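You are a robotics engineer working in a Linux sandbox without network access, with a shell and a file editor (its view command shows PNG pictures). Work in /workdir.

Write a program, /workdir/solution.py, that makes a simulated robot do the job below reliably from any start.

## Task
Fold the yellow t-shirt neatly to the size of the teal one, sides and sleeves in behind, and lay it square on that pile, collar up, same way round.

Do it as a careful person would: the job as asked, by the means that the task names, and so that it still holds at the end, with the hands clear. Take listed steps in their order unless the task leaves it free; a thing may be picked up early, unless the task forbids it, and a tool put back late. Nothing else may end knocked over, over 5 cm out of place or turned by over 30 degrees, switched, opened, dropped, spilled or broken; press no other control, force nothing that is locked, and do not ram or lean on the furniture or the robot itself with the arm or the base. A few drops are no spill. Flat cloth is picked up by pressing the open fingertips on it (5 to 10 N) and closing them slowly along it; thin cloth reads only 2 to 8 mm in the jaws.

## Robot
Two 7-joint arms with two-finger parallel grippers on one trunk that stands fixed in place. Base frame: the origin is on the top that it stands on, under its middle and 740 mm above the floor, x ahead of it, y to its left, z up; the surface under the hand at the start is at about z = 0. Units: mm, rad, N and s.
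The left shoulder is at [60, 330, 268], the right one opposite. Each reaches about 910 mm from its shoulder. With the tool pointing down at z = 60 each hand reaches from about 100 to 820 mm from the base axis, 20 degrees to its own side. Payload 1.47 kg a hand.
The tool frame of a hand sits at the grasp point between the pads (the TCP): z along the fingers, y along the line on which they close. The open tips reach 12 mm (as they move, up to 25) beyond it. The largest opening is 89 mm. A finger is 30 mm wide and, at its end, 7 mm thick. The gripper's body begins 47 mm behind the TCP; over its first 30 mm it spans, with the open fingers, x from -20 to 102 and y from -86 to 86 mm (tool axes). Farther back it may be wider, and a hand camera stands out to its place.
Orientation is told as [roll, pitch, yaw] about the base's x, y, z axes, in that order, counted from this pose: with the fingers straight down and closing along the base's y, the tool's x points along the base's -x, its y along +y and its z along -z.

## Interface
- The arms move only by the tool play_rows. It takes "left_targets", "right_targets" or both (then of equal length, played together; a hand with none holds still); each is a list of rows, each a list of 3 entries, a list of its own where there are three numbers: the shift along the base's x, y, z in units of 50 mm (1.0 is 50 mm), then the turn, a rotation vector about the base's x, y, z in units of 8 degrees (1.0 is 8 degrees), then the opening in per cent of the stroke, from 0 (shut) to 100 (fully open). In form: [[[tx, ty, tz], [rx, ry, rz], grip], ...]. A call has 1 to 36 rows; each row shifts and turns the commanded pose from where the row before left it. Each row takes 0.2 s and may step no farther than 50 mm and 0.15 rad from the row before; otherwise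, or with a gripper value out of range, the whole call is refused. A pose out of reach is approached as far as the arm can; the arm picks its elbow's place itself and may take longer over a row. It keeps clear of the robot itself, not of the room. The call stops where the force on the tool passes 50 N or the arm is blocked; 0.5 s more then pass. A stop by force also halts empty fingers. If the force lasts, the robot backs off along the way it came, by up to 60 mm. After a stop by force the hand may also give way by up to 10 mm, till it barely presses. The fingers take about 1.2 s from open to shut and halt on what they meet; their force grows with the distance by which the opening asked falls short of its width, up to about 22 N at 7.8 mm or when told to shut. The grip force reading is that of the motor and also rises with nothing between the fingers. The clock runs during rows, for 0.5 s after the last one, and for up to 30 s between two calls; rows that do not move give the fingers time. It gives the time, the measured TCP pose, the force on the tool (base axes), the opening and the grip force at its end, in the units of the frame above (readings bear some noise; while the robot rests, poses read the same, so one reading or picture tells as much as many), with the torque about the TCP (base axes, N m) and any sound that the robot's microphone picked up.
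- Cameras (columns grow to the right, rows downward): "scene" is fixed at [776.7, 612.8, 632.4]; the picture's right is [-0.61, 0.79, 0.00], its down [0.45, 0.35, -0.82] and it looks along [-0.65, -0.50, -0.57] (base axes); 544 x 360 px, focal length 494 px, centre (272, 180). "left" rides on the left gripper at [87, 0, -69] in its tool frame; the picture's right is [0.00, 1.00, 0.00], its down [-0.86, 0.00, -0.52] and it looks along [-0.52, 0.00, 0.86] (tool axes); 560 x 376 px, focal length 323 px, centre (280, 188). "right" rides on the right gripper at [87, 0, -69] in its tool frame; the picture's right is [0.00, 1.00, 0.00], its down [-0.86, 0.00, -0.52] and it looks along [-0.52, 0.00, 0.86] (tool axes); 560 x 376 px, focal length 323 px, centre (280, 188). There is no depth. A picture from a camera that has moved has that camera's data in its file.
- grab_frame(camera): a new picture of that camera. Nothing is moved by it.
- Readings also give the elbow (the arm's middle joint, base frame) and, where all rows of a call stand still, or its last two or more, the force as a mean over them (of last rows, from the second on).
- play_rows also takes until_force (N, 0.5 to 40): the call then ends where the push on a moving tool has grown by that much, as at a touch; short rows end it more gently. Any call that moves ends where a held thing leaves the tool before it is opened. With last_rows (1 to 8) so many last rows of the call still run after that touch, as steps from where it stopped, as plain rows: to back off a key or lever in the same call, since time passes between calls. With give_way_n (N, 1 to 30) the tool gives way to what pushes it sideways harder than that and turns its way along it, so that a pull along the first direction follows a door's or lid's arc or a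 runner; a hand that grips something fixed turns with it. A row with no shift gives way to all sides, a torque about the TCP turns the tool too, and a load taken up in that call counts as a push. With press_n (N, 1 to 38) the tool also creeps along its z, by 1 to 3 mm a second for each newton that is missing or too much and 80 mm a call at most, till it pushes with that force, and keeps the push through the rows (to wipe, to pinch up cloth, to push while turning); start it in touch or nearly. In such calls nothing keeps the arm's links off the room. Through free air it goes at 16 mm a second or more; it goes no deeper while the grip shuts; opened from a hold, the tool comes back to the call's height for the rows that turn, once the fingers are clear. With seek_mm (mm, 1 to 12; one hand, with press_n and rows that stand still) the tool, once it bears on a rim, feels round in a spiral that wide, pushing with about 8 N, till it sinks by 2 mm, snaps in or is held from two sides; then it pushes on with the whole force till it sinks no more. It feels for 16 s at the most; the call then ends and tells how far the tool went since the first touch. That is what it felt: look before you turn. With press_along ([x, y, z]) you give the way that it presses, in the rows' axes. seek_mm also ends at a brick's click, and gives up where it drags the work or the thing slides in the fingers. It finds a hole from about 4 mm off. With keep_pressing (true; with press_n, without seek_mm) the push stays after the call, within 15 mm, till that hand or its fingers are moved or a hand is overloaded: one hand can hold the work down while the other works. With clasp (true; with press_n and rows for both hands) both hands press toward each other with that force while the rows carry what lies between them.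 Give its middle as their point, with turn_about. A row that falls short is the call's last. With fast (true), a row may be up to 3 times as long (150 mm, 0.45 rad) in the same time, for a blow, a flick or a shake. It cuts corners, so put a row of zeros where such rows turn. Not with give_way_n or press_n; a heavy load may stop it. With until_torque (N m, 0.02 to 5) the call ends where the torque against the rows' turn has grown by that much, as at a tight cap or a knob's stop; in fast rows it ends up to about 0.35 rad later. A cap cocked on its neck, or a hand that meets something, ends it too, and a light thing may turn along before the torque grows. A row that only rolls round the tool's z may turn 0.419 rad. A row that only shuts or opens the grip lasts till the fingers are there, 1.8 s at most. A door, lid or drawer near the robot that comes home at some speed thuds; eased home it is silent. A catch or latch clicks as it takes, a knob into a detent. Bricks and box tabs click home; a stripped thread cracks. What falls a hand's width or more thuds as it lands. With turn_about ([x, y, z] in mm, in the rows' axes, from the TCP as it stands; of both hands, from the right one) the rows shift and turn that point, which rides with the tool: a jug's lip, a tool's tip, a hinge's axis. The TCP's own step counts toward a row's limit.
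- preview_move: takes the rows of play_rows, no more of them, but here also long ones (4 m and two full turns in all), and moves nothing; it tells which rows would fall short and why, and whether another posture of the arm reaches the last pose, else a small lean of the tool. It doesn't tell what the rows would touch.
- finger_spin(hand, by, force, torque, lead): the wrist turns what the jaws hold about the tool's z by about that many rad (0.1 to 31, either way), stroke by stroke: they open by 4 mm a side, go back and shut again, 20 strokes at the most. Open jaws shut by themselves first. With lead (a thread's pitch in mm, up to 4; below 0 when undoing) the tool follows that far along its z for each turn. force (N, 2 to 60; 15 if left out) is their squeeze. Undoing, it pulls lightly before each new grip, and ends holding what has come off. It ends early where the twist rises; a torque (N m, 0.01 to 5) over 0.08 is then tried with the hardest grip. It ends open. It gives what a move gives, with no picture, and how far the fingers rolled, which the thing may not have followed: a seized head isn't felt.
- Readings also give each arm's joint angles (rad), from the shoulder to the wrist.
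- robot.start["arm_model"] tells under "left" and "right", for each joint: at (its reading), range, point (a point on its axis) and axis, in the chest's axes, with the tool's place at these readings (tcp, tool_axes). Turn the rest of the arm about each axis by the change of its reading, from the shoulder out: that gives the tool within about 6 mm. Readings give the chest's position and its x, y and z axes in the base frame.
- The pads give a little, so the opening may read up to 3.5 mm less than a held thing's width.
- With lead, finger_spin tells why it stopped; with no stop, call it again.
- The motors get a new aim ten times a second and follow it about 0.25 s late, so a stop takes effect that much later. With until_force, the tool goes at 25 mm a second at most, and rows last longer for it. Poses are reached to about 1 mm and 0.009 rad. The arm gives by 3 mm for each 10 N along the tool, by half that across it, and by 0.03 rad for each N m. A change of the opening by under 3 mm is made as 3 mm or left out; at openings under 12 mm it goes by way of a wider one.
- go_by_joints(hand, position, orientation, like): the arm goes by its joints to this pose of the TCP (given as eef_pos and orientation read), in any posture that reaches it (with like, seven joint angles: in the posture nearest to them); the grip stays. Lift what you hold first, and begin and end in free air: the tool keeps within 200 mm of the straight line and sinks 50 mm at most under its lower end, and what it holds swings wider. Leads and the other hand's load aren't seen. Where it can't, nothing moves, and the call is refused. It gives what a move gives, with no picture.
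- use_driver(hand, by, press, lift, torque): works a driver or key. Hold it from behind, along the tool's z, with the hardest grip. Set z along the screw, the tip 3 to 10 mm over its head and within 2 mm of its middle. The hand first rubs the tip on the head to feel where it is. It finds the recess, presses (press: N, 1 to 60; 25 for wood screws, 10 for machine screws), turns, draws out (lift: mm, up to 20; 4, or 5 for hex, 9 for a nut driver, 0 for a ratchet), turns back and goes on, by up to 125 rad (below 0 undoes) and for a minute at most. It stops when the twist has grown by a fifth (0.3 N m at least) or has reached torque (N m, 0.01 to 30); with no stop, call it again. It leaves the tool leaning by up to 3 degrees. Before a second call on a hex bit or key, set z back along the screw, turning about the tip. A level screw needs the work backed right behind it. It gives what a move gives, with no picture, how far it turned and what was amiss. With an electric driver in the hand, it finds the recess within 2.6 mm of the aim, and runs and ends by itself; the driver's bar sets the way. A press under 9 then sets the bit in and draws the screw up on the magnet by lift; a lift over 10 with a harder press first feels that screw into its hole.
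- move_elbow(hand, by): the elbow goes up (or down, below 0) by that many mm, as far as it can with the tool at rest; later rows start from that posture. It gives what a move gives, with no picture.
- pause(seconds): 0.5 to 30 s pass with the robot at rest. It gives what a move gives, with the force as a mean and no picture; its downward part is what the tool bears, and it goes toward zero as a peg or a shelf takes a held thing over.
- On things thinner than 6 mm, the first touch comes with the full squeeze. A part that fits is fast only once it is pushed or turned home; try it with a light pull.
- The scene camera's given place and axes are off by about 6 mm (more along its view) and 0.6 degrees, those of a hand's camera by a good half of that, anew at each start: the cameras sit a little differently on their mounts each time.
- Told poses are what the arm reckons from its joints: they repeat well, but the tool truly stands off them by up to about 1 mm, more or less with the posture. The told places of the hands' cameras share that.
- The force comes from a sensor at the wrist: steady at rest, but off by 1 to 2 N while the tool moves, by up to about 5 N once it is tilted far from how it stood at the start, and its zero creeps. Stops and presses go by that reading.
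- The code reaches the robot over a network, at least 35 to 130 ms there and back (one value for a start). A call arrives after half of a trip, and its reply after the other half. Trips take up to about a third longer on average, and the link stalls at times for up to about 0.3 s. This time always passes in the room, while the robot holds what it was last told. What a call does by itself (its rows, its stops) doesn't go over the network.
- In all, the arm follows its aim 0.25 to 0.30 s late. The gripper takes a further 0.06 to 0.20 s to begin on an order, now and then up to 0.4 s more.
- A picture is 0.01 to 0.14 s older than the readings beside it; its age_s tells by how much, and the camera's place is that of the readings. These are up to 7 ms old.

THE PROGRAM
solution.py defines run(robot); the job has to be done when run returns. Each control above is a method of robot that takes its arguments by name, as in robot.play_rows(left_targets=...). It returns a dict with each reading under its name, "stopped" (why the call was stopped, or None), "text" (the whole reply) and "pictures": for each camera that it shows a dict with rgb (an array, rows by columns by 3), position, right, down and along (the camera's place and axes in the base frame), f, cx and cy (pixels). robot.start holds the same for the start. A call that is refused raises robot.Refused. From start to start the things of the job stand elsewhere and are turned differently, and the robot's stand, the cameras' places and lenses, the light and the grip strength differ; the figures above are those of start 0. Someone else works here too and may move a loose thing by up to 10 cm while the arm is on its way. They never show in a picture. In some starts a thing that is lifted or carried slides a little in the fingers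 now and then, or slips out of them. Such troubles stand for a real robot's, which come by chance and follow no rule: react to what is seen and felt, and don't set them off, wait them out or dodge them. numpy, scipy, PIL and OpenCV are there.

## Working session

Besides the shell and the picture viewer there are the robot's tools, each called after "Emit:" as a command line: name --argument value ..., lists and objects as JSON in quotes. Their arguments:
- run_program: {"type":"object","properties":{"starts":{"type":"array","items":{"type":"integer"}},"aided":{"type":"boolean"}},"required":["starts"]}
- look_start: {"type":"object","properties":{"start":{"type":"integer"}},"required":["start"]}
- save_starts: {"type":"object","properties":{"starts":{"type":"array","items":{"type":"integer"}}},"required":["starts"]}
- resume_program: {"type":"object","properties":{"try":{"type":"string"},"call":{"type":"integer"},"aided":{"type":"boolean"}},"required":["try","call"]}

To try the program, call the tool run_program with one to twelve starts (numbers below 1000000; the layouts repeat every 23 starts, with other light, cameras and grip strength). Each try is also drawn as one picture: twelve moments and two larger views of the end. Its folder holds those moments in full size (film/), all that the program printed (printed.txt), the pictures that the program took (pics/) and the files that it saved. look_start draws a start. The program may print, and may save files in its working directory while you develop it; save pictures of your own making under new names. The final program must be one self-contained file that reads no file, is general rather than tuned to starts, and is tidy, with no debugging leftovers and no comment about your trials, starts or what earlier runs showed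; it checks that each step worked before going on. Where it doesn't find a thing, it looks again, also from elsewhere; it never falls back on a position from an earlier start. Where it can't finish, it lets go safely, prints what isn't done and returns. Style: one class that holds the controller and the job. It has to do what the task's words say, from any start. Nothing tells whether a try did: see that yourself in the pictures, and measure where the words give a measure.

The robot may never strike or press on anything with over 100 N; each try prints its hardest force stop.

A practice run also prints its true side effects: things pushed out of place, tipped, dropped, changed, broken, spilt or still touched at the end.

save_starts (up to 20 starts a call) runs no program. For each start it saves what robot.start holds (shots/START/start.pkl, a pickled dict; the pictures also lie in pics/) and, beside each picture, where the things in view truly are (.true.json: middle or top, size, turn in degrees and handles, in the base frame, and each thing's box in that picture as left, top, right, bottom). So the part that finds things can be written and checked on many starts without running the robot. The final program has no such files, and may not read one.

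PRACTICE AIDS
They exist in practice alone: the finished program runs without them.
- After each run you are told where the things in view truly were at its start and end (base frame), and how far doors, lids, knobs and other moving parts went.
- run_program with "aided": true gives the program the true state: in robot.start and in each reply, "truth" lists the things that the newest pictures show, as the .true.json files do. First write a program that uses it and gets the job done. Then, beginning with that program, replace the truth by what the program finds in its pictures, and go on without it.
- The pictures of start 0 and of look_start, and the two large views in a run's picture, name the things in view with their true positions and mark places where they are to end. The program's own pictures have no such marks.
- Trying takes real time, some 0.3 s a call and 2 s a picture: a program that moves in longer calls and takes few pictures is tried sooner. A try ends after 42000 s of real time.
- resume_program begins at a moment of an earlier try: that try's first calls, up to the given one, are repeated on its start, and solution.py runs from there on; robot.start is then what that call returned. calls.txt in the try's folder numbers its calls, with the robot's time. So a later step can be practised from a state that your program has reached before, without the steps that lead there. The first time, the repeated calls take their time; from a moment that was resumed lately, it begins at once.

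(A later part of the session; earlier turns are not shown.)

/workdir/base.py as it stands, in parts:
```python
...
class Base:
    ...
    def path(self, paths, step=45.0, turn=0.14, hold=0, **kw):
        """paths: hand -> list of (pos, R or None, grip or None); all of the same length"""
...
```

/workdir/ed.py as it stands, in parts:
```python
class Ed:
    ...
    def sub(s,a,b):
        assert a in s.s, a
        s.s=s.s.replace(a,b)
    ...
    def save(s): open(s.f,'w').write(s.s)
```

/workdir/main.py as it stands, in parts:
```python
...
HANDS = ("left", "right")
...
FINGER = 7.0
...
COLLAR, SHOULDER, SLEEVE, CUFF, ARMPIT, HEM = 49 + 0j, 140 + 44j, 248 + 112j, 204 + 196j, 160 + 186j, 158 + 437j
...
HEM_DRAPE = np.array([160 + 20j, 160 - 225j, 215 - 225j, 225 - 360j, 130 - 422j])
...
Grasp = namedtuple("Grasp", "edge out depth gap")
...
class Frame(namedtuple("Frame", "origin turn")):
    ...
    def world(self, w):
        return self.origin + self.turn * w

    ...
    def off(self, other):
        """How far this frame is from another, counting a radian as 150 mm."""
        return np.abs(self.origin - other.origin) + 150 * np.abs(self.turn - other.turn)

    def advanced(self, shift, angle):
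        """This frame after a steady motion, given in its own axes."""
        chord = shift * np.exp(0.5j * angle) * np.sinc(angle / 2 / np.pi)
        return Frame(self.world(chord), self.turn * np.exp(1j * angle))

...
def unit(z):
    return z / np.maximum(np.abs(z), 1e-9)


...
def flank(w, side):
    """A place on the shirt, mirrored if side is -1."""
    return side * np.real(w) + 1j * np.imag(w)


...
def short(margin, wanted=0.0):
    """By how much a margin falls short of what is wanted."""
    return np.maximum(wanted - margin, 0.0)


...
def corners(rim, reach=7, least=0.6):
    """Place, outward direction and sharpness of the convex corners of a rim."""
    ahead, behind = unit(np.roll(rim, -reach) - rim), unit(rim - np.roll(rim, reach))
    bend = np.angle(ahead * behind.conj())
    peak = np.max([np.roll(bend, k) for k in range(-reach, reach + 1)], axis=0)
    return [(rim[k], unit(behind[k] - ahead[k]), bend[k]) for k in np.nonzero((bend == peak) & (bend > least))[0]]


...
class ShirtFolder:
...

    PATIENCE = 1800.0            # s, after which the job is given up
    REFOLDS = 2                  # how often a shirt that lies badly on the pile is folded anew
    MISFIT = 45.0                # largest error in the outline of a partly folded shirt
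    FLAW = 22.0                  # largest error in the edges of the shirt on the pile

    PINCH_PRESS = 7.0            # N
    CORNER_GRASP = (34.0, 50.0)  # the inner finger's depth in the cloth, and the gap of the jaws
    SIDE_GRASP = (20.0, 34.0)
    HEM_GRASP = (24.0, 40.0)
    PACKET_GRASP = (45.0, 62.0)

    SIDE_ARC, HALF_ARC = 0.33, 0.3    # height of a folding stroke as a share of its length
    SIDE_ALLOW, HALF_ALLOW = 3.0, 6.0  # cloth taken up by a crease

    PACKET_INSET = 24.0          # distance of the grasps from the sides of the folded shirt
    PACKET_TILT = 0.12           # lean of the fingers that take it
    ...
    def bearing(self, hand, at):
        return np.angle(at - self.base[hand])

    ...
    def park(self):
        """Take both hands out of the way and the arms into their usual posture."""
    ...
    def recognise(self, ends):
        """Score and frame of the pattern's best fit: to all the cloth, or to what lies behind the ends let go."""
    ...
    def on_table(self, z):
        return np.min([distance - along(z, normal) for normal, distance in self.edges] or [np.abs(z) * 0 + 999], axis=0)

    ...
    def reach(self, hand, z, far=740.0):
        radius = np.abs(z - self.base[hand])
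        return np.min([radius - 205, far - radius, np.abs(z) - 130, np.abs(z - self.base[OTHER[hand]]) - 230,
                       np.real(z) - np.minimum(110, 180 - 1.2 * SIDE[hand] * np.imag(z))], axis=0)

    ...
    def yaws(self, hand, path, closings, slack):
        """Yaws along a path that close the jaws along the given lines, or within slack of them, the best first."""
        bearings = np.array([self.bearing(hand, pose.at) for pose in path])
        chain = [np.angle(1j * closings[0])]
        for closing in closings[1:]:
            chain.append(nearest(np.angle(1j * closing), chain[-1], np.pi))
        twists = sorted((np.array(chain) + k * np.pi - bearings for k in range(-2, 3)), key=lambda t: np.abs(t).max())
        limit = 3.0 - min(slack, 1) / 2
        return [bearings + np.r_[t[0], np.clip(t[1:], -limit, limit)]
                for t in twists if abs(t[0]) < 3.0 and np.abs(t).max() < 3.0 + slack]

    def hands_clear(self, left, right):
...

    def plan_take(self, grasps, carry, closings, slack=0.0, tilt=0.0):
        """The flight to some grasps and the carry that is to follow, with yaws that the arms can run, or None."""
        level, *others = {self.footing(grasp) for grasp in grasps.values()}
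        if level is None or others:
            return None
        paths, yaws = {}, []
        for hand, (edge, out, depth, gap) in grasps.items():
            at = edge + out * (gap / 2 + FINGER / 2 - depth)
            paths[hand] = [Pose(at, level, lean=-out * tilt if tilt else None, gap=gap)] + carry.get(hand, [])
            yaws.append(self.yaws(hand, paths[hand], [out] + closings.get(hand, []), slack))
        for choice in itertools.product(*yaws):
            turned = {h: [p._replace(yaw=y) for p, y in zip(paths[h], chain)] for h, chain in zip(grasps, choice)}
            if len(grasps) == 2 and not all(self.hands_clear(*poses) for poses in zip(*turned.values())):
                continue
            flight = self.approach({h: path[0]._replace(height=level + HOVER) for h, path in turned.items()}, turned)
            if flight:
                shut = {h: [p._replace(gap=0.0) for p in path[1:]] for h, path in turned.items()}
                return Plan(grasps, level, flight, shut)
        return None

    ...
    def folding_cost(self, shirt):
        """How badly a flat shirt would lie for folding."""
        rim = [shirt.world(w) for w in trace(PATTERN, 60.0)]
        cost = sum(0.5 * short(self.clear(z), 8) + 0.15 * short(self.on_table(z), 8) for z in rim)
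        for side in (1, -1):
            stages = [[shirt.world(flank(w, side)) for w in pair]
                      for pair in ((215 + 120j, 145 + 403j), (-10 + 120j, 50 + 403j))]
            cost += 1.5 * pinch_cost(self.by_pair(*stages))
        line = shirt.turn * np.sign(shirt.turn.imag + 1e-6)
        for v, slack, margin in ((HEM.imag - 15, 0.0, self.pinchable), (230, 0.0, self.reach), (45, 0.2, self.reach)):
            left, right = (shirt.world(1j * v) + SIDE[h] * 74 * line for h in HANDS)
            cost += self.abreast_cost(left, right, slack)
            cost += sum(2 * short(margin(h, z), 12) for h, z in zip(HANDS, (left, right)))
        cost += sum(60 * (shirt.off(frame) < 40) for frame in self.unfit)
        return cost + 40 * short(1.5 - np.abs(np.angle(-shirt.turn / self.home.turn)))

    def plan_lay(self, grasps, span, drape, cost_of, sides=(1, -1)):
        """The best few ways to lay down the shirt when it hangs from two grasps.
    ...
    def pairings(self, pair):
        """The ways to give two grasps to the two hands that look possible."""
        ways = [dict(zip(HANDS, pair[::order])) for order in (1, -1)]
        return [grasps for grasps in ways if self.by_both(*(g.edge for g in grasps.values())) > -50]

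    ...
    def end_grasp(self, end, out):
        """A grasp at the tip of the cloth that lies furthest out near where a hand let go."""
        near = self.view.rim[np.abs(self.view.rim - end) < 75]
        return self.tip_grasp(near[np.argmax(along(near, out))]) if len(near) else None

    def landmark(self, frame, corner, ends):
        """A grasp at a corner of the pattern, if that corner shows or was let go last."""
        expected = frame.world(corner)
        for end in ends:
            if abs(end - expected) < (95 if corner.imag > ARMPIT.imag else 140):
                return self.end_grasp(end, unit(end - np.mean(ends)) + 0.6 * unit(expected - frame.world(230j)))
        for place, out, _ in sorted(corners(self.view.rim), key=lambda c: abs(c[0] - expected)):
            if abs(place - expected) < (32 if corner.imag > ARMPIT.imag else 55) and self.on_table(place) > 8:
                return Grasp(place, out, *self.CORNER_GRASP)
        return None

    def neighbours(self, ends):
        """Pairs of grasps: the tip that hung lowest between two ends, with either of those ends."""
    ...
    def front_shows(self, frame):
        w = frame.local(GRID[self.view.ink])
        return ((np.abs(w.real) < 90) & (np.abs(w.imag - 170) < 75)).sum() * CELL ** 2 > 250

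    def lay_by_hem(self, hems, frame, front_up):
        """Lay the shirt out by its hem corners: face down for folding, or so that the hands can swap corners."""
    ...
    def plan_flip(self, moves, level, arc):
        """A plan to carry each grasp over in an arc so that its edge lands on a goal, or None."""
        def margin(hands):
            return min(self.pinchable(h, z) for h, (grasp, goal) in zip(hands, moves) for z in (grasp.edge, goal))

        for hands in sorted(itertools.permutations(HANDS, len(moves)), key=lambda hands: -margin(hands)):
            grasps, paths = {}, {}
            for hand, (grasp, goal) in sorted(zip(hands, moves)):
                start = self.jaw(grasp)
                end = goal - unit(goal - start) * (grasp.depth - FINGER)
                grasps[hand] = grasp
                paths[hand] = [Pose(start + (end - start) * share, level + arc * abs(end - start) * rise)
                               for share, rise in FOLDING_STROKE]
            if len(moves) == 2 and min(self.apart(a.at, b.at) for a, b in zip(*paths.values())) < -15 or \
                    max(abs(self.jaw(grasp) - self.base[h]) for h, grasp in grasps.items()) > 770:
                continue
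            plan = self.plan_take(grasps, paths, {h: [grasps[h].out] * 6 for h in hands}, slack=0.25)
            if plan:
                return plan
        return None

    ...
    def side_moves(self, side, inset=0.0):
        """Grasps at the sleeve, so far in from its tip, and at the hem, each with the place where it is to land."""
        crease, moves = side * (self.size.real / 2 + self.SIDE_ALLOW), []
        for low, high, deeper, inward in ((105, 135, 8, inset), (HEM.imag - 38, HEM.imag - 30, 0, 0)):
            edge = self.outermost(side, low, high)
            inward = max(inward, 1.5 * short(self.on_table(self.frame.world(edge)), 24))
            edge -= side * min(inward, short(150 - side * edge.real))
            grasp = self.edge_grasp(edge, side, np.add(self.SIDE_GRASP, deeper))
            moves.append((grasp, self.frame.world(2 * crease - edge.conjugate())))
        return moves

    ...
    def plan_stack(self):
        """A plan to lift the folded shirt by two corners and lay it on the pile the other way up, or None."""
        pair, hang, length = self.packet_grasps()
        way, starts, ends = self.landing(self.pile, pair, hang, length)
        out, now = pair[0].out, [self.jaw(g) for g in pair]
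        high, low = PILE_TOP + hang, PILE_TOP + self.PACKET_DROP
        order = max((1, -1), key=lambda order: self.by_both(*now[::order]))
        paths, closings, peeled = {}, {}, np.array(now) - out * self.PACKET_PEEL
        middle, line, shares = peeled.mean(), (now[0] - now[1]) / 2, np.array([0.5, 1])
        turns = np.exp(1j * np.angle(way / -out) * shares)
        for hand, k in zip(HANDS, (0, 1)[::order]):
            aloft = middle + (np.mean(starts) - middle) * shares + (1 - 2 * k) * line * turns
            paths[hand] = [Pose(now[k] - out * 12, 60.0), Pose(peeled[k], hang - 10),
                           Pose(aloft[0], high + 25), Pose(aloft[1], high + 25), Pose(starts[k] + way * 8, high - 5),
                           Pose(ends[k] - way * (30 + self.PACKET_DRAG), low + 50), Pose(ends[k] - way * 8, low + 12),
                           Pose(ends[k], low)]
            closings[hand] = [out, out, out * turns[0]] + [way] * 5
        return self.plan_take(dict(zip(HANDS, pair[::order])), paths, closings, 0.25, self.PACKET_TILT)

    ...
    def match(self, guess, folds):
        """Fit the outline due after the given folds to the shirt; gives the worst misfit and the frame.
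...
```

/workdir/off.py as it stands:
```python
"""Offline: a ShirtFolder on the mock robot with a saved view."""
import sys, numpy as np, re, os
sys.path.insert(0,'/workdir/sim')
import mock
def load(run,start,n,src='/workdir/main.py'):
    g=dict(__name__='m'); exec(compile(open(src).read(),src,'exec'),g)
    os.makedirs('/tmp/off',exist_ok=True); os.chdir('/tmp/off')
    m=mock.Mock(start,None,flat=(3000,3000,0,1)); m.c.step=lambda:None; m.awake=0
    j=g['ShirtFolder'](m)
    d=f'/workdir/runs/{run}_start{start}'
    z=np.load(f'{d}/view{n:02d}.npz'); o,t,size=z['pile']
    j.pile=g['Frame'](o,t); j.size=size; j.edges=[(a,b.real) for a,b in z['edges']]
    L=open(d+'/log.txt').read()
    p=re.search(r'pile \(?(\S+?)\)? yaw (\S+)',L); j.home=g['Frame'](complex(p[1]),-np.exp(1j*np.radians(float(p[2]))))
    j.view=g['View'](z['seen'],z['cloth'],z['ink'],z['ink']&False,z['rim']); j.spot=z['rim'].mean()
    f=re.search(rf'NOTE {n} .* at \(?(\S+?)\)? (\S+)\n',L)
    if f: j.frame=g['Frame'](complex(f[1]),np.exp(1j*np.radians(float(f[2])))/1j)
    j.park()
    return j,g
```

View /workdir/runs/017_start325/film.png

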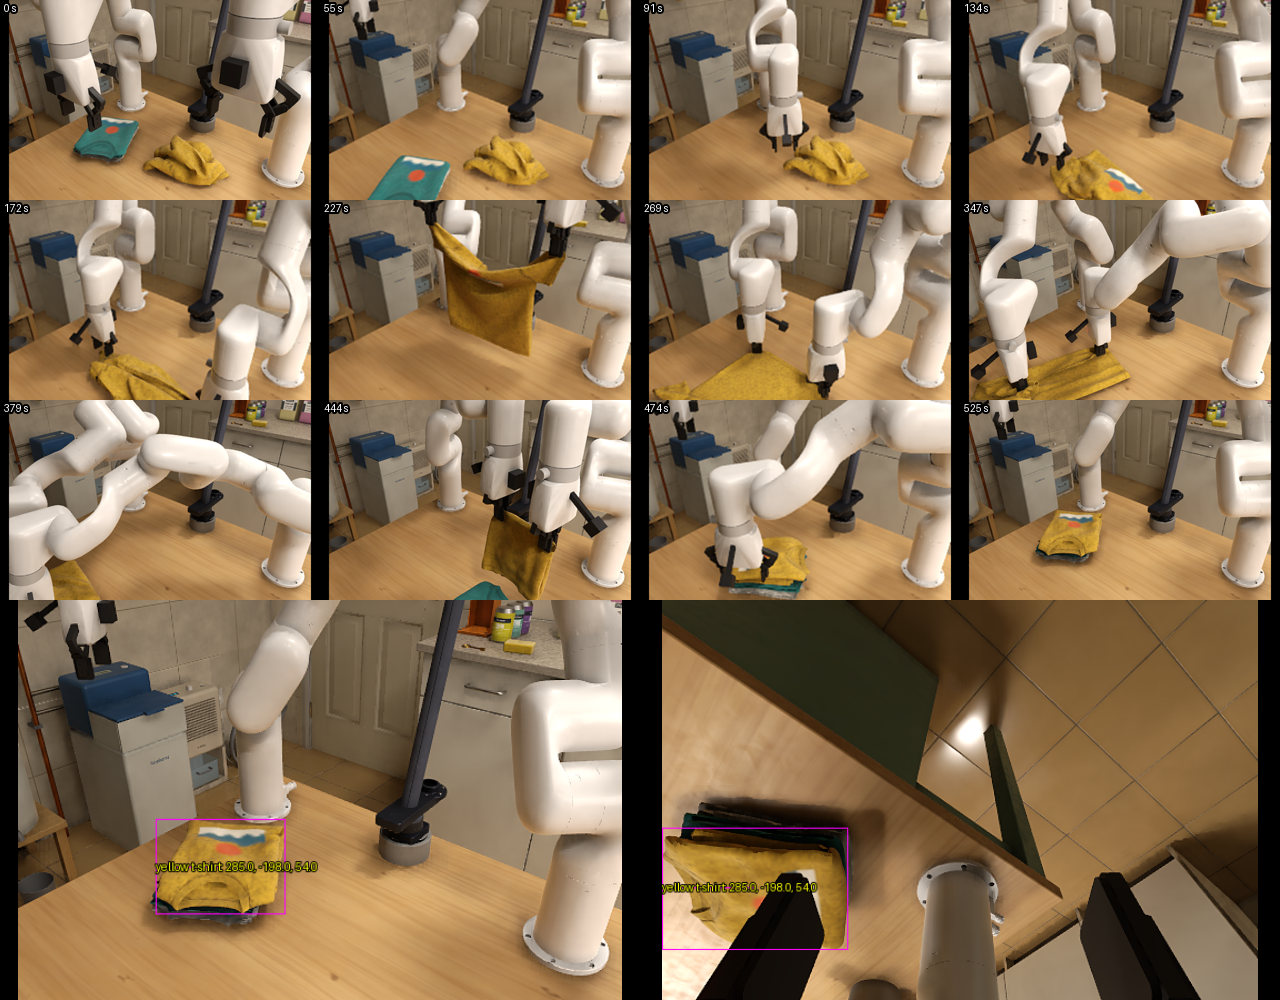

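```bash
cd /workdir && awk "/NOTE 21 /,/NOTE 23 /" runs/017_start334/log.txt | cut -c1-250 | grep -v -E "joints |top_shirt|look/fly|/park" | head -20; python3 - <<'E'
import cv2,numpy as np
L=[(334,n) for n in (18,19,20,21)]+[(330,n) for n in (4,5,6,7)]+[(337,n) for n in (5,6,7,8)]+[(338,n) for n in (5,6,7,8)]
ims=[cv2.resize(cv2.imread(f'/workdir/runs/017_start{s}/note{n:02d}.png'),(400,400),interpolation=cv2.INTER_AREA) for s,n in L]
cv2.imwrite('/tmp/s.png',np.vstack([np.hstack(ims[i:i+4]) for i in range(0,len(ims),4)]))
E
```

```text
NOTE 21 spread score=600.0 hems=[1.0, 1.0] sleeves=[0.0, 0.0] front=0.0 misfit=34.79 ends=[(528.71+271.93j), (667.97+27.82j)] at (245-41j) 30
  plan span 282 cost 110 at (600+150j) way 30 side -1 swap False
  #427 [11073|728.0] lay_out/take/take n=22 L[548, 298, 99] F[0, 0, -1] w50.0/0 R[686, 45, 98] F[0, 1, 0] w50.0/0
  #430 [11086|729.7] lay_out/take/take n=4 L[549, 294, 34] F[0, -1, -1] w50.0/0 R[688, 44, 35] F[0, 0, 0] w50.0/0
  #431 [11107|731.1] lay_out/take/take/pinch/press n=4 L[551, 294, 26] F[-1, -1, 6] w50.8/2 R[690, 45, 29] F[-1, -1, 6] w50.5/1
  #432 [11146|733.5] lay_out/lay_out/take/take/pinch n=9 L[545, 274, 28] F[0, 0, 8] w3.2/20 R[672, 51, 29] F[1, 0, 6] w1.2/2
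  took {'left': ((-3-3j), 490, 34), 'right': ((2+1j), 737, 34)}
  #433 [11310|742.1] lay_by_hem/lay_out/lay_out n=36 L[379, 187, 150] F[0, -1, -1] w3.2/22 R[521, -57, 150] F[0, 0, 0] w0.5/0
  #434 [11369|744.7] lay_by_hem/lay_out/lay_out n=9 L[529, 272, 29] F[-2, -1, 7] w3.2/21 R[667, 27, 26] F[0, 0, 0] w0.5/0
NOTE 22 hitch the cloth slipped from the right hand 
  #435 [11476|748.3] let_go/let_go n=3 L[530, 272, 29] F[0, 0, 0] w45.2/0 R[668, 28, 26] F[0, 0, 0] w45.2/0
  #436 [11506|749.5] let_go/let_go n=3 L[530, 272, 29] F[0, 0, 0] w45.2/0 R[668, 28, 26] F[0, 1, 1] w45.2/0
  pile (287+455j) yaw 50 size (187+228j) true None white None found True
NOTE 23 spread score=-1124.0 hems=[0.0, 0.0] sleeves=[0.0, 0.0] front=0.0 misfit=inf ends=[] at (277+324j) 34
```

View /tmp/s.png

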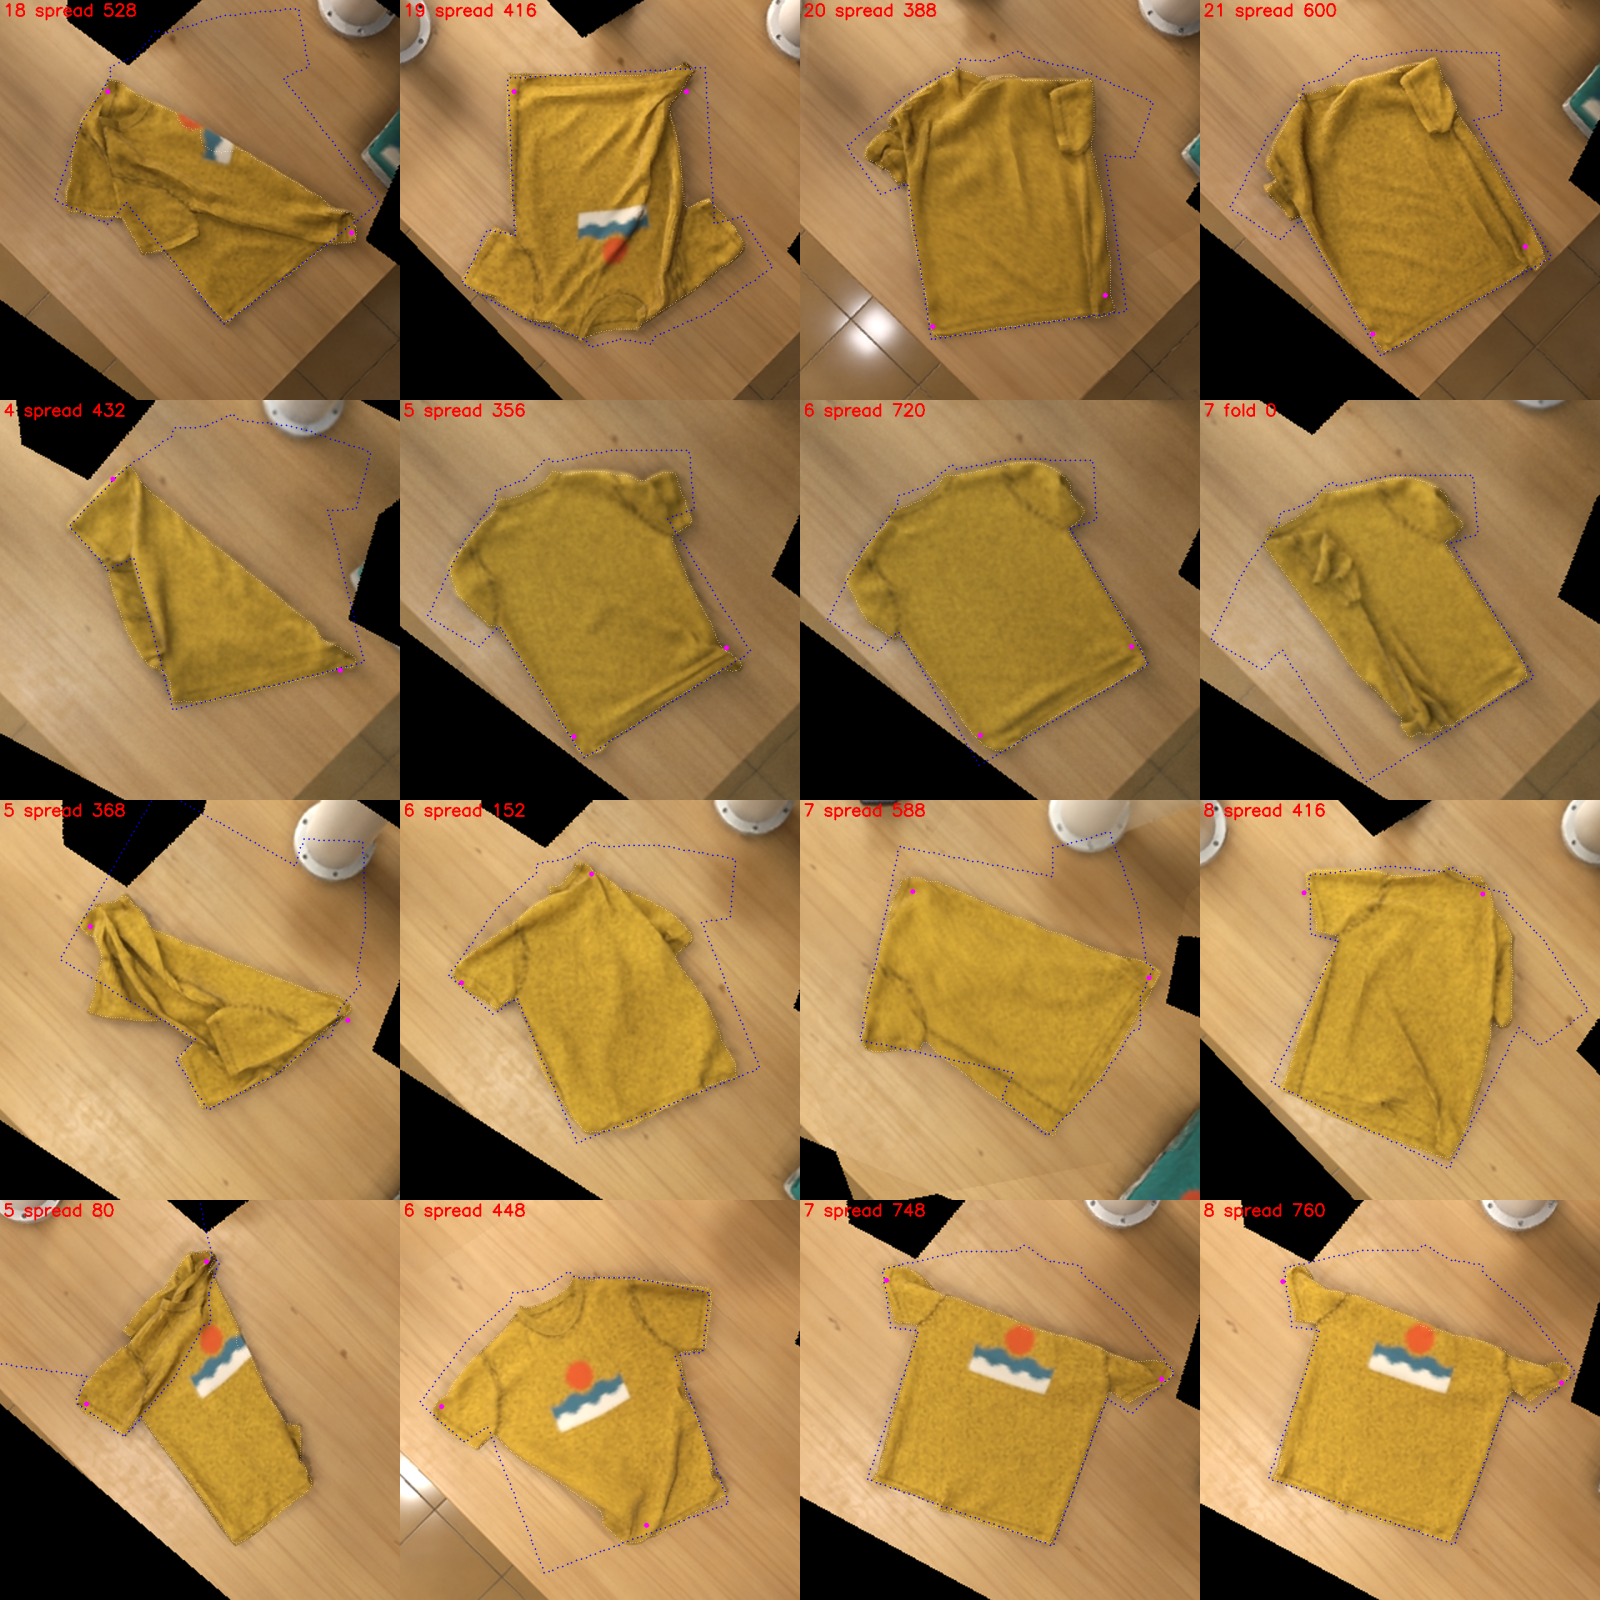

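```bash
cd /workdir; python3 - <<'E'
import json
r=json.load(open('reach.json')); print(type(r), len(r)); print(str(r)[:1500])
E
python3 - <<'E'
import pickle,numpy as np
m=pickle.load(open('/workdir/shots/0/start.pkl','rb'))['arm_model']['left']
P=np.array(m['point']); print(P.round(), np.array(m['range']), m['at'], m['tcp']); print(np.linalg.norm(P[3]-P[1]),np.linalg.norm(P[5]-P[3]))
E
grep -h "took" runs/01[0-7]_start*/log.txt | grep -o -E "\), (7[0-9][0-9]), [0-9]+\)" | awk -F', ' '{print $2}' | sort -n | tr '\n' ' '
```

```text
<class 'list'> 2665
[[-50, -425, -120, "right hand would fall short: row 1, 2, 3 (row 1: the arm would meet the robot's body; short by 438.0 mm and 3.176 rad; another posture of the arm reaches the last pose)"], [-50, -375, 0, "right hand would fall short: row 1, 2, 3 (row 1: the arm would meet the robot's body; short by 443.0 mm and 2.077 rad; no clear posture reaches the last pose from here; it does with the tool turned by [0.244, -0.105, 0.0] rad about the base axes)"], [-50, -325, 120, 'right hand would fall short: row 1, 2, 3 (row 1: joint 2, 7 at its end (1 is at the shoulder); short by 44.0 mm and 0.716 rad; no clear posture reaches the last pose from here)'], [-50, -250, -60, "right hand would fall short: row 2, 3 (row 2: the arm would meet the robot's body; short by 203.0 mm and 0.0 rad; another posture of the arm reaches the last pose)"], [-50, -200, 60, "right hand would fall short: row 2, 3 (row 2: the arm would meet the robot's body; short by 122.0 mm and 0.0 rad; another posture of the arm reaches the last pose)"], [-50, -125, -120, 'every row is in reach'], [-50, -75, 0, "right hand would fall short: row 2, 3 (row 2: the arm would meet the robot's body; short by 97.0 mm and 0.0 rad; another posture of the arm reaches the last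 pose)"], [-50, -25, 120, "right hand would fall short: row 2, 3 (row 2: the arm would meet the robot's body; short by 104.0 mm and 0.0 rad; no clear posture reaches the last pose from here)"], [-50, 50, -60, "right hand would fall short: row 2, 3 (row 2: the 
[[ 60. 330.   0.]
 [ 60. 330.   0.]
 [  6. 226. 269.]
 [ 48. 252. 287.]
 [330. 462. 283.]
 [330. 462. 283.]
 [389. 510. 186.]] [[-3.05433  3.05433]
 [-2.02458  2.05949]
 [-3.05433  3.05433]
 [-0.05236  3.15905]
 [-3.05433  3.05433]
 [-1.65806  3.10669]
 [-3.05433  3.05433]] [-1.09432, -0.41033, 0.49323, 2.17102, 0.19495, 1.33902, 2.46109] [389.2, 510.0, 36.4]
297.74487401129176 351.267946160762
700 700 702 704 705 706 710 720 721 725 725 727 727 728 730 733 737 742 753 756 757 758 762 765 773 
```

```bash
cd /workdir && for s in 325 327 328 330 332 334 337 338 340 342 343; do echo "$s L$((s%23)): $(grep -E 'plan span 282' runs/017_start$s/log.txt | sed 's/plan span 282//' | tr '\n' ';')"; done
cat > /tmp/t2.py <<'E'
import sys; sys.path.insert(0,'/workdir')
from off import *
for s,n in ((330,6),(332,6),(337,9),(334,7),(327,7),(328,8),(343,6)):
    j,g=load('017',s,n); globals().update({k:v for k,v in g.items() if k[0]!='_'})
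    hems=[j.landmark(j.frame,flank(HEM,k),[]) for k in (1,-1)]
    span = 2 * (HEM.real - 0.7 * (j.CORNER_GRASP[0] - FINGER)) + 4
    print(s,[(round(np.degrees(np.angle(a))),b) for a,b in j.edges],np.round(j.pile.origin))
    for grasps in j.pairings(hems)[:1]:
        flat = j.plan_lay(grasps, span, HEM_DRAPE, lambda lay: j.folding_cost(lay.advanced(1j * HEM_DRAPE[-1].imag, 0.0)))
        for l in flat: print('   ',round(l.cost),np.round(l.frame.origin),round(np.degrees(np.angle(1j*l.frame.turn))),l.side, 'fold',round(float(j.folding_cost(l.frame.advanced(1j * HEM_DRAPE[-1].imag, 0.0)))))
E
python3 /tmp/t2.py
```

```text
325 L3:    cost 58 at (285-15j) way 160 side 1 swap False;
327 L5:    cost 50 at (315+120j) way 110 side 1 swap True;   cost 38 at (180+0j) way 180 side 1 swap False;
328 L6:    cost 134 at (150+0j) way 180 side 1 swap False;
330 L8:    cost 102 at (600+165j) way 30 side -1 swap False;   cost 101 at (600+165j) way 30 side -1 swap False;   cost 106 at (600+165j) way 30 side -1 swap False;
332 L10:    cost 75 at (600+120j) way 30 side -1 swap False;
334 L12:    cost 91 at (165+0j) way 180 side 1 swap False;   cost 103 at (210+90j) way 160 side 1 swap False;   cost 117 at (270+30j) way -160 side 1 swap False;   cost 185 at (600+150j) way 30 side -1 swap False;   cost 211 at (555+75j) way 10 side -1 swap False;   cost 244 at (540+135j) way 20 side -1 swap False;   cost 91 at (165+0j) way 180 side 1 swap False;   cost 103 at (210+90j) way 160 side 1 swap False;   cost 117 at (270+30j) way -160 side 1 swap False;   cost 185 at (600+150j) way 30 side -1 swap False;   cost 211 at (555+75j) way 10 side -1 swap False;   cost 244 at (540+135j) way 20 side -1 swap False;   cost 90 at (165+0j) way 180 side 1 swap False;   cost 90 at (165+0j) way 180 side 1 swap False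;   cost 112 at (600+150j) way 30 side -1 swap False;   cost 135 at (555+75j) way 10 side -1 swap False;   cost 112 at (600+150j) way 30 side -1 swap False;   cost 110 at (600+150j) way 30 side -1 swap False;
337 L15:    cost 102 at (165+0j) way 180 side 1 swap False;   cost 122 at (600+165j) way 30 side -1 swap False;
338 L16:    cost 28 at (195+0j) way 180 side 1 swap False;
340 L18:    cost 41 at (315-120j) way -110 side 1 swap True;   cost 28 at (240+15j) way 170 side 1 swap False;   cost 22 at (240+15j) way 170 side 1 swap False;
342 L20:    cost 41 at (315-120j) way -110 side 1 swap True;   cost 28 at (240+15j) way 170 side 1 swap False;
343 L21:    cost 39 at (180+0j) way 180 side 1 swap False;   cost 30 at (180+0j) way 180 side 1 swap False;
330 [(-45, np.float64(486.0)), (45, np.float64(722.0)), (135, np.float64(330.0))] (343+535j)Traceback (most recent call last):
  File "/tmp/t2.py", line 8, in <module>
    for grasps in j.pairings(hems)[:1]:
                  ~~~~~~~~~~^^^^^^
  File "/workdir/main.py", line 985, in pairings
    return [grasps for grasps in ways if self.by_both(*(g.edge for g in grasps.values())) > -50]
                                         ~~~~~~~~~~~~^^^^^^^^^^^^^^^^^^^^^^^^^^^^^^^^^^^^
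  File "/workdir/main.py", line 985, in <genexpr>
    return [grasps for grasps in ways if self.by_both(*(g.edge for g in grasps.values())) > -50]
                                                        ^^^^^^
AttributeError: 'NoneType' object has no attribute 'edge'
```

```bash
cd /workdir && sed -i 's/    j.park()\n    return j,g//' off.py && python3 - <<'E'
s=open('/workdir/off.py').read()
s=s.replace("    j.park()\n","    j.ends=list(z['ends'])\n    j.park()\n")
open('/workdir/off.py','w').write(s)
E
sed -i 's/flank(HEM,k),\[\])/flank(HEM,k),j.ends)/' /tmp/t2.py; python3 /tmp/t2.py; awk "/NOTE 5 /,/NOTE 6 /" runs/017_start334/log.txt | cut -c1-250 | grep -E "preview|plan" | head
```

```text
330 [(-45, np.float64(486.0)), (45, np.float64(722.0)), (135, np.float64(330.0))] (343+535j)
    98 (165+0j) 180 1 fold 75
    101 (600+165j) 30 -1 fold 85
    108 (210+90j) 160 1 fold 89
    119 (270+30j) -160 1 fold 103
    129 (555+75j) 10 -1 fold 81
    141 (555+135j) 20 -1 fold 130
332 [(-45, np.float64(546.0)), (45, np.float64(970.0)), (135, np.float64(274.0))] (764+388j)
    28 (195+0j) 180 1 fold 13
    30 (285+15j) -160 1 fold 21
    44 (240+30j) 170 1 fold 36
    72 (600+120j) 30 -1 fold 64
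    109 (600+60j) 20 -1 fold 87
    125 (570+0j) 0 -1 fold 91
337 [(-45, np.float64(486.0)), (45, np.float64(966.0)), (135, np.float64(330.0))] (652+505j)
    98 (165+0j) 180 1 fold 75
    108 (210+90j) 160 1 fold 89
    118 (600+165j) 30 -1 fold 101
    119 (270+30j) -160 1 fold 103
    146 (555+75j) 10 -1 fold 98
    158 (555+135j) 20 -1 fold 147
334 [(-45, np.float64(490.0)), (45, np.float64(614.0))] (286+455j)
    88 (165+0j) 180 1 fold 67
    103 (210+90j) 160 1 fold 87
    112 (600+150j) 30 -1 fold 92
    114 (270+30j) -160 1 fold 97
    135 (555+75j) 10 -1 fold 98
    169 (540+135j) 20 -1 fold 161
327 [(-45, np.float64(534.0)), (45, np.float64(670.0))] (324+496j)
    30 (180+0j) 180 1 fold 14
    43 (270+30j) -160 1 fold 26
    45 (225+45j) 170 1 fold 33
    88 (600+120j) 30 -1 fold 75
    128 (555+75j) 10 -1 fold 104
    138 (555+0j) 0 -1 fold 87
328 [(0, np.float64(494.0)), (90, np.float64(982.0)), (-90, np.float64(666.0))] (224+779j)
    134 (150+0j) 180 1 fold 90
    287 (150+30j) 160 1 fold 267
    289 (150-30j) -160 1 fold 269
    514 (465+0j) 0 -1 fold 427
    588 (450-90j) -10 -1 fold 491
    600 (450+90j) 10 -1 fold 503
343 [(-45, np.float64(534.0)), (45, np.float64(670.0)), (135, np.float64(278.0))] (303+497j)
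    30 (180+0j) 180 1 fold 14
    43 (270+30j) -160 1 fold 26
    45 (225+45j) 170 1 fold 33
    84 (600+120j) 30 -1 fold 72
    125 (555+75j) 10 -1 fold 101
    135 (555+0j) 0 -1 fold 84
  plan span 282 cost 91 at (165+0j) way 180 side 1 swap False
  plan span 282 cost 103 at (210+90j) way 160 side 1 swap False
  plan span 282 cost 117 at (270+30j) way -160 side 1 swap False
  plan span 282 cost 185 at (600+150j) way 30 side -1 swap False
  plan span 282 cost 211 at (555+75j) way 10 side -1 swap False
  plan span 282 cost 244 at (540+135j) way 20 side -1 swap False
  plan span 282 cost 91 at (165+0j) way 180 side 1 swap False
  plan span 282 cost 103 at (210+90j) way 160 side 1 swap False
  plan span 282 cost 117 at (270+30j) way -160 side 1 swap False
  plan span 282 cost 185 at (600+150j) way 30 side -1 swap False
```

```bash
cd /workdir && cat > /tmp/t3.py <<'E'
import sys; sys.path.insert(0,'/workdir')
from off import *
src=sys.argv[1] if len(sys.argv)>1 else '/workdir/main.py'
def spy(j):
    Y=j.yaws; C=j.hands_clear
    def yaws(hand,path,closings,slack):
        r=Y(hand,path,closings,slack); b=np.array([j.bearing(hand,p.at) for p in path]); all_=Y(hand,path,closings,9.)
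        print('     ',hand,np.round(path[0].at),'got',[np.round(y-b,1).tolist() for y in r],'all',[np.round(y-b,1)[[0,-1]].tolist() for y in all_]); return r
    j.yaws=yaws
    F=j.footing
    j.footing=lambda g:(print('      foot',F(g)),F(g))[1]
    R=j.robot.preview_move
    def pv(**k):
        r=R(**k); print('      preview',r['text'][:150]); return r
    j.robot.preview_move=pv
j,g=load('017',330,11,src); spy(j); print(j.pile, j.plan_stack() is not None)
j,g=load('017',334,5,src); globals().update({k:v for k,v in g.items() if k[0]!='_'}); spy(j)
hems=[j.landmark(j.frame,flank(HEM,k),j.ends) for k in (1,-1)]; print(hems)
def stop(*a): raise SystemExit('TAKE')
j.take=stop
print(j.lay_by_hem(hems,j.frame,False))
E
python3 /tmp/t3.py 2>&1 | cut -c1-260 | head -40
```

```text
      foot 0.0
      foot 0.0
      left (391+102j) got [[-0.1, -0.0, 0.2, -0.7, -1.6, -1.6, -1.6, -1.7, -1.7]] all [[-0.1, -1.7], [3.0, 1.5]]
      right (488+14j) got [[1.7, 1.7, 1.8, 1.2, 0.7, 0.6, 0.5, 0.4, 0.4], [-1.4, -1.4, -1.4, -2.0, -2.5, -2.5, -2.7, -2.7, -2.7]] all [[1.7, 0.4], [-1.4, -2.5]]
Frame(origin=np.complex128(343.1585388183594+290.832275390625j), turn=np.complex128(-0.025803959241142677+0.9996670224067019j)) False
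[Grasp(edge=np.complex128(356.7980509980038+315.59935033266794j), out=np.complex128(-0.13459446768077665+0.9909007666107281j), depth=34.0, gap=50.0), Grasp(edge=np.complex128(169.16849525118607+99.5054857535583j), out=np.complex128(-0.9070446150431528+0.421034
      foot None
      foot 0.0
      foot None
      foot 0.0
      foot None
      foot 0.0
      foot 0.0
      foot None
      foot 0.0
      foot None
      foot 0.0
      foot None
False
```

```bash
cd /workdir && cp main.py main_017.py && cat ed.py && python3 - <<'E'
from ed import Ed
e=Ed('main.py')
e.sub('''        limit = 3.0 - min(slack, 1) / 2
        return [bearings + np.r_[t[0], np.clip(t[1:], -limit, limit)]
                for t in twists if abs(t[0]) < 3.0 and np.abs(t).max() < 3.0 + slack]
''','''        limits = np.r_[2.95, np.full(len(path) - 1, 2.9 if slack < 1 else 2.5)]
        return [bearings + np.clip(t, -limits, limits)
                for t in twists if abs(t[0]) < 3.4 and np.abs(t).max() < 3.0 + slack]
''')
e.sub("def plan_take(self, grasps, carry, closings, slack=0.0, tilt=0.0):","def plan_take(self, grasps, carry, closings, slack=0.55, tilt=0.0):")
e.sub("{h: [grasps[h].out] * 6 for h in hands}, slack=0.25)","{h: [grasps[h].out] * 6 for h in hands})")
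e.sub("paths, closings, 0.25, self.PACKET_TILT)","paths, closings, tilt=self.PACKET_TILT)")
e.sub("SIDE_GRASP = (20.0, 34.0)","SIDE_GRASP = (24.0, 39.0)")
e.sub("((105, 135, 8, inset),","((105, 135, 4, inset),")
e.sub('''            cost += sum(2 * short(margin(h, z), 12) for h, z in zip(HANDS, (left, right)))
''','''            for hand, z in zip(HANDS, (left, right)):
                cost += 2 * short(np.minimum(margin(hand, z), self.reach(hand, z, 705)), 12)
''')
e.sub('''        for place, out, _ in sorted(corners(self.view.rim), key=lambda c: abs(c[0] - expected)):
            if abs(place - expected) < (32 if corner.imag > ARMPIT.imag else 55) and self.on_table(place) > 8:
                return Grasp(place, out, *self.CORNER_GRASP)
        return None
''','''        for place, out, _ in sorted(corners(self.view.rim), key=lambda c: abs(c[0] - expected)):
            if abs(place - expected) < (32 if at_hem else 55) and self.on_table(place) > 8:
                return Grasp(place, out, *self.CORNER_GRASP)
        stump = not at_hem and self.end_grasp(expected, unit(expected - frame.world(150j)))
        return stump if stump and self.on_table(stump.edge) > 8 else None
''')
e.sub('''        """A grasp at a corner of the pattern, if that corner shows or was let go last."""
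        expected = frame.world(corner)
''','''        """A grasp at a corner of the pattern that shows or was let go last, or at what shows of a sleeve."""
        expected, at_hem = frame.world(corner), corner.imag > ARMPIT.imag
''')
e.sub("(95 if corner.imag > ARMPIT.imag else 140)","(95 if at_hem else 140)")
e.save()
E
cat > /tmp/t4.py <<'E'
import sys,glob; sys.path.insert(0,'/workdir')
from off import *
import off
G={}
for src in ('/workdir/main_017.py','/workdir/main.py'):
    G[src]=load('017',330,6,src)
for d in sorted(glob.glob('/workdir/runs/015_start*')+glob.glob('/workdir/runs/017_start*')):
    L=open(d+'/log.txt').read(); out=[]
    for n,kind in re.findall(r'NOTE (\d+) (spread|drawn|fold|hitch)',L):
        if kind!='spread': out.append(kind[0]); continue
        z=np.load(f'{d}/view{int(n):02d}.npz'); res=[]
        for src,(j,g) in G.items():
            j.edges=[(a,b.real) for a,b in z['edges']]; j.view=g['View'](z['seen'],z['cloth'],z['ink'],None,z['rim']); ends=list(z['ends'])
            if src.endswith('017.py'): score,frame=j.recognise(ends); mis=j.match(frame,[])[0] if score>330 else 999
            if score<=330: continue
            hems,sl=([j.landmark(frame,g['flank'](w,s),ends) for s in (1,-1)] for w in (g['HEM'],g['SLEEVE']))
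            res.append(sum(map(bool,sl)))
        if score<=330: out.append('?'); continue
        held=sum(bool(h) and any(abs(h.edge-e)<90 for e in ends) for h in hems)
        out.append(f"[{n}:H{sum(map(bool,hems))}/{held} S{res[0]}{'>%d'%res[1] if res[1]!=res[0] else ''} m{mis:.0f}{'F' if j.front_shows(frame) else ''}]")
    print(d[-3:],' '.join(out),flush=True)
E
python3 /tmp/t4.py
```

```text
class Ed:
    def __init__(s, f='/workdir/main.py'): s.f=f; s.s=open(f).read()
    def sub(s,a,b):
        assert a in s.s, a
        s.s=s.s.replace(a,b)
    def block(s,a,b,new):
        i=s.s.index(a); j=s.s.index(b,i); s.s=s.s[:i]+new+s.s[j:]
    def save(s): open(s.f,'w').write(s.s)
299 ? d d [4:H1/1 S2 m167F] [5:H2/0 S2 m118] [6:H2/2 S0 m35F] [7:H2/2 S2 m18] h f [10:H2/0 S2 m22] f f f
300 ? d d [4:H2/1 S1 m169] [5:H2/2 S0>1 m10F] [6:H2/2 S1>2 m11] [7:H2/2 S1>2 m15] f ? d h [12:H1/1 S2 m119] [13:H2/0 S2 m75F] [14:H2/2 S2 m6] f f f h
301 ? d d d [5:H2/1 S1 m130] [6:H2/1 S2 m35] [7:H2/2 S1>2 m10] f f f
303 ? d d [4:H1/1 S2 m182F] [5:H2/0 S2 m116] [6:H2/2 S0>2 m17] f f f
306 ? d d [4:H1/1 S2 m177] [5:H2/0 S2 m88] [6:H2/2 S0>2 m10] f f f
308 ? d d [4:H2/1 S1 m160] [5:H2/2 S0>2 m19F] [6:H2/2 S1 m17] [7:H2/2 S1>2 m11] f f f
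310 ? d d d [5:H1/1 S1 m145] ? [7:H1/0 S1 m103F] [8:H2/0 S2 m114] [9:H2/0 S2 m88] [10:H2/2 S1 m23F] [11:H2/2 S1>2 m13] f f f
312 ? d d [4:H2/1 S1 m158] [5:H2/2 S1>2 m40F] [6:H2/2 S1>2 m27] [7:H2/2 S0>2 m15] f f f
313 ? d d d [5:H2/0 S2 m39F] [6:H2/2 S1>2 m9F] [7:H2/2 S1>2 m9] f f f
316 ? d d ? [5:H2/2 S1 m39F] [6:H2/2 S1>2 m10] f f f
318 ? d d d ? h ? d ? h ? d [13:H1/1 S2 m152F] ? h ? d [18:H2/0 S2 m89] [19:H2/2 S1>2 m48] [20:H1/1 S1 m104] [21:H1/0 S1 m88] h ? d [25:H1/1 S2 m215] h
321 ? d d [4:H0/0 S2 m149] [5:H1/1 S2 m157] h d [8:H1/1 S2 m183F] [9:H2/0 S2 m135] [10:H2/2 S1 m14F] [11:H2/2 S0 m7] f f h f h f f h
325 ? d d [4:H0/0 S2 m119] [5:H2/0 S2 m73] [6:H2/2 S0>2 m9] f f f
327 ? d d [4:H1/1 S2 m144F] [5:H2/0 S2 m104] [6:H2/2 S1 m21F] [7:H2/2 S1>2 m18] f f h f f
328 ? d d [4:H0/0 S1 m200F] d [6:H2/0 S2 m80F] h [8:H2/2 S0 m7] f f f
330 ? d d [4:H2/1 S1 m189] [5:H2/2 S1>2 m26] [6:H2/2 S1>2 m22] f f f h f h f h f ? d d [19:H1/1 S2 m144] [20:H2/0 S2 m99F] [21:H2/2 S2 m10] f f h f h f f
332 ? d d [4:H1/1 S2 m132] [5:H2/0 S2 m90] [6:H2/2 S0>2 m10] f f h f h f f
334 ? d d [4:H1/1 S1 m151] [5:H2/1 S1>2 m18] [6:H2/0 S2 m122F] [7:H2/2 S0>1 m6] f f h f h f h f ? d [18:H2/1 S1 m108F] [19:H2/2 S0>1 m59F] [20:H2/2 S1 m36] [21:H2/2 S0>1 m35] h ? d
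337 ? d d d [5:H1/1 S1 m134] ? [7:H2/1 S1 m76] [8:H2/0 S1 m77] [9:H2/2 S0>2 m11] f f f
338 ? d d [4:H1/0 S1 m133F] ? [6:H1/0 S2 m100F] [7:H2/0 S2 m119F] [8:H2/0 S2 m86F] [9:H2/2 S2 m10] f f f ? h ? d d
340 ? d d [4:H1/1 S2 m119] [5:H2/0 S2 m119F] [6:H2/2 S1>2 m22F] [7:H1/1 S2 m33] [8:H2/0 S2 m125] [9:H2/2 S1>2 m10] f f f
341 ? d d d [5:H2/1 S1 m135] ? [7:H2/1 S1 m119] [8:H2/2 S0 m67] ? [10:H2/1 S1 m99] [11:H2/2 S0 m66] d d [14:H2/0 S2 m104F] [15:H2/2 S2 m9F] [16:H2/2 S1>2 m11] h f [19:H2/0 S1>2 m20] f
342 ? d d [4:H1/1 S2 m191] [5:H2/0 S2 m81F] [6:H2/2 S1>2 m12F] [7:H2/2 S2 m11] h f [10:H2/0 S1>2 m16] f f f
343 ? d d [4:H2/1 S1 m145F] [5:H2/2 S2 m23] [6:H2/2 S1>2 m8] f f f
```

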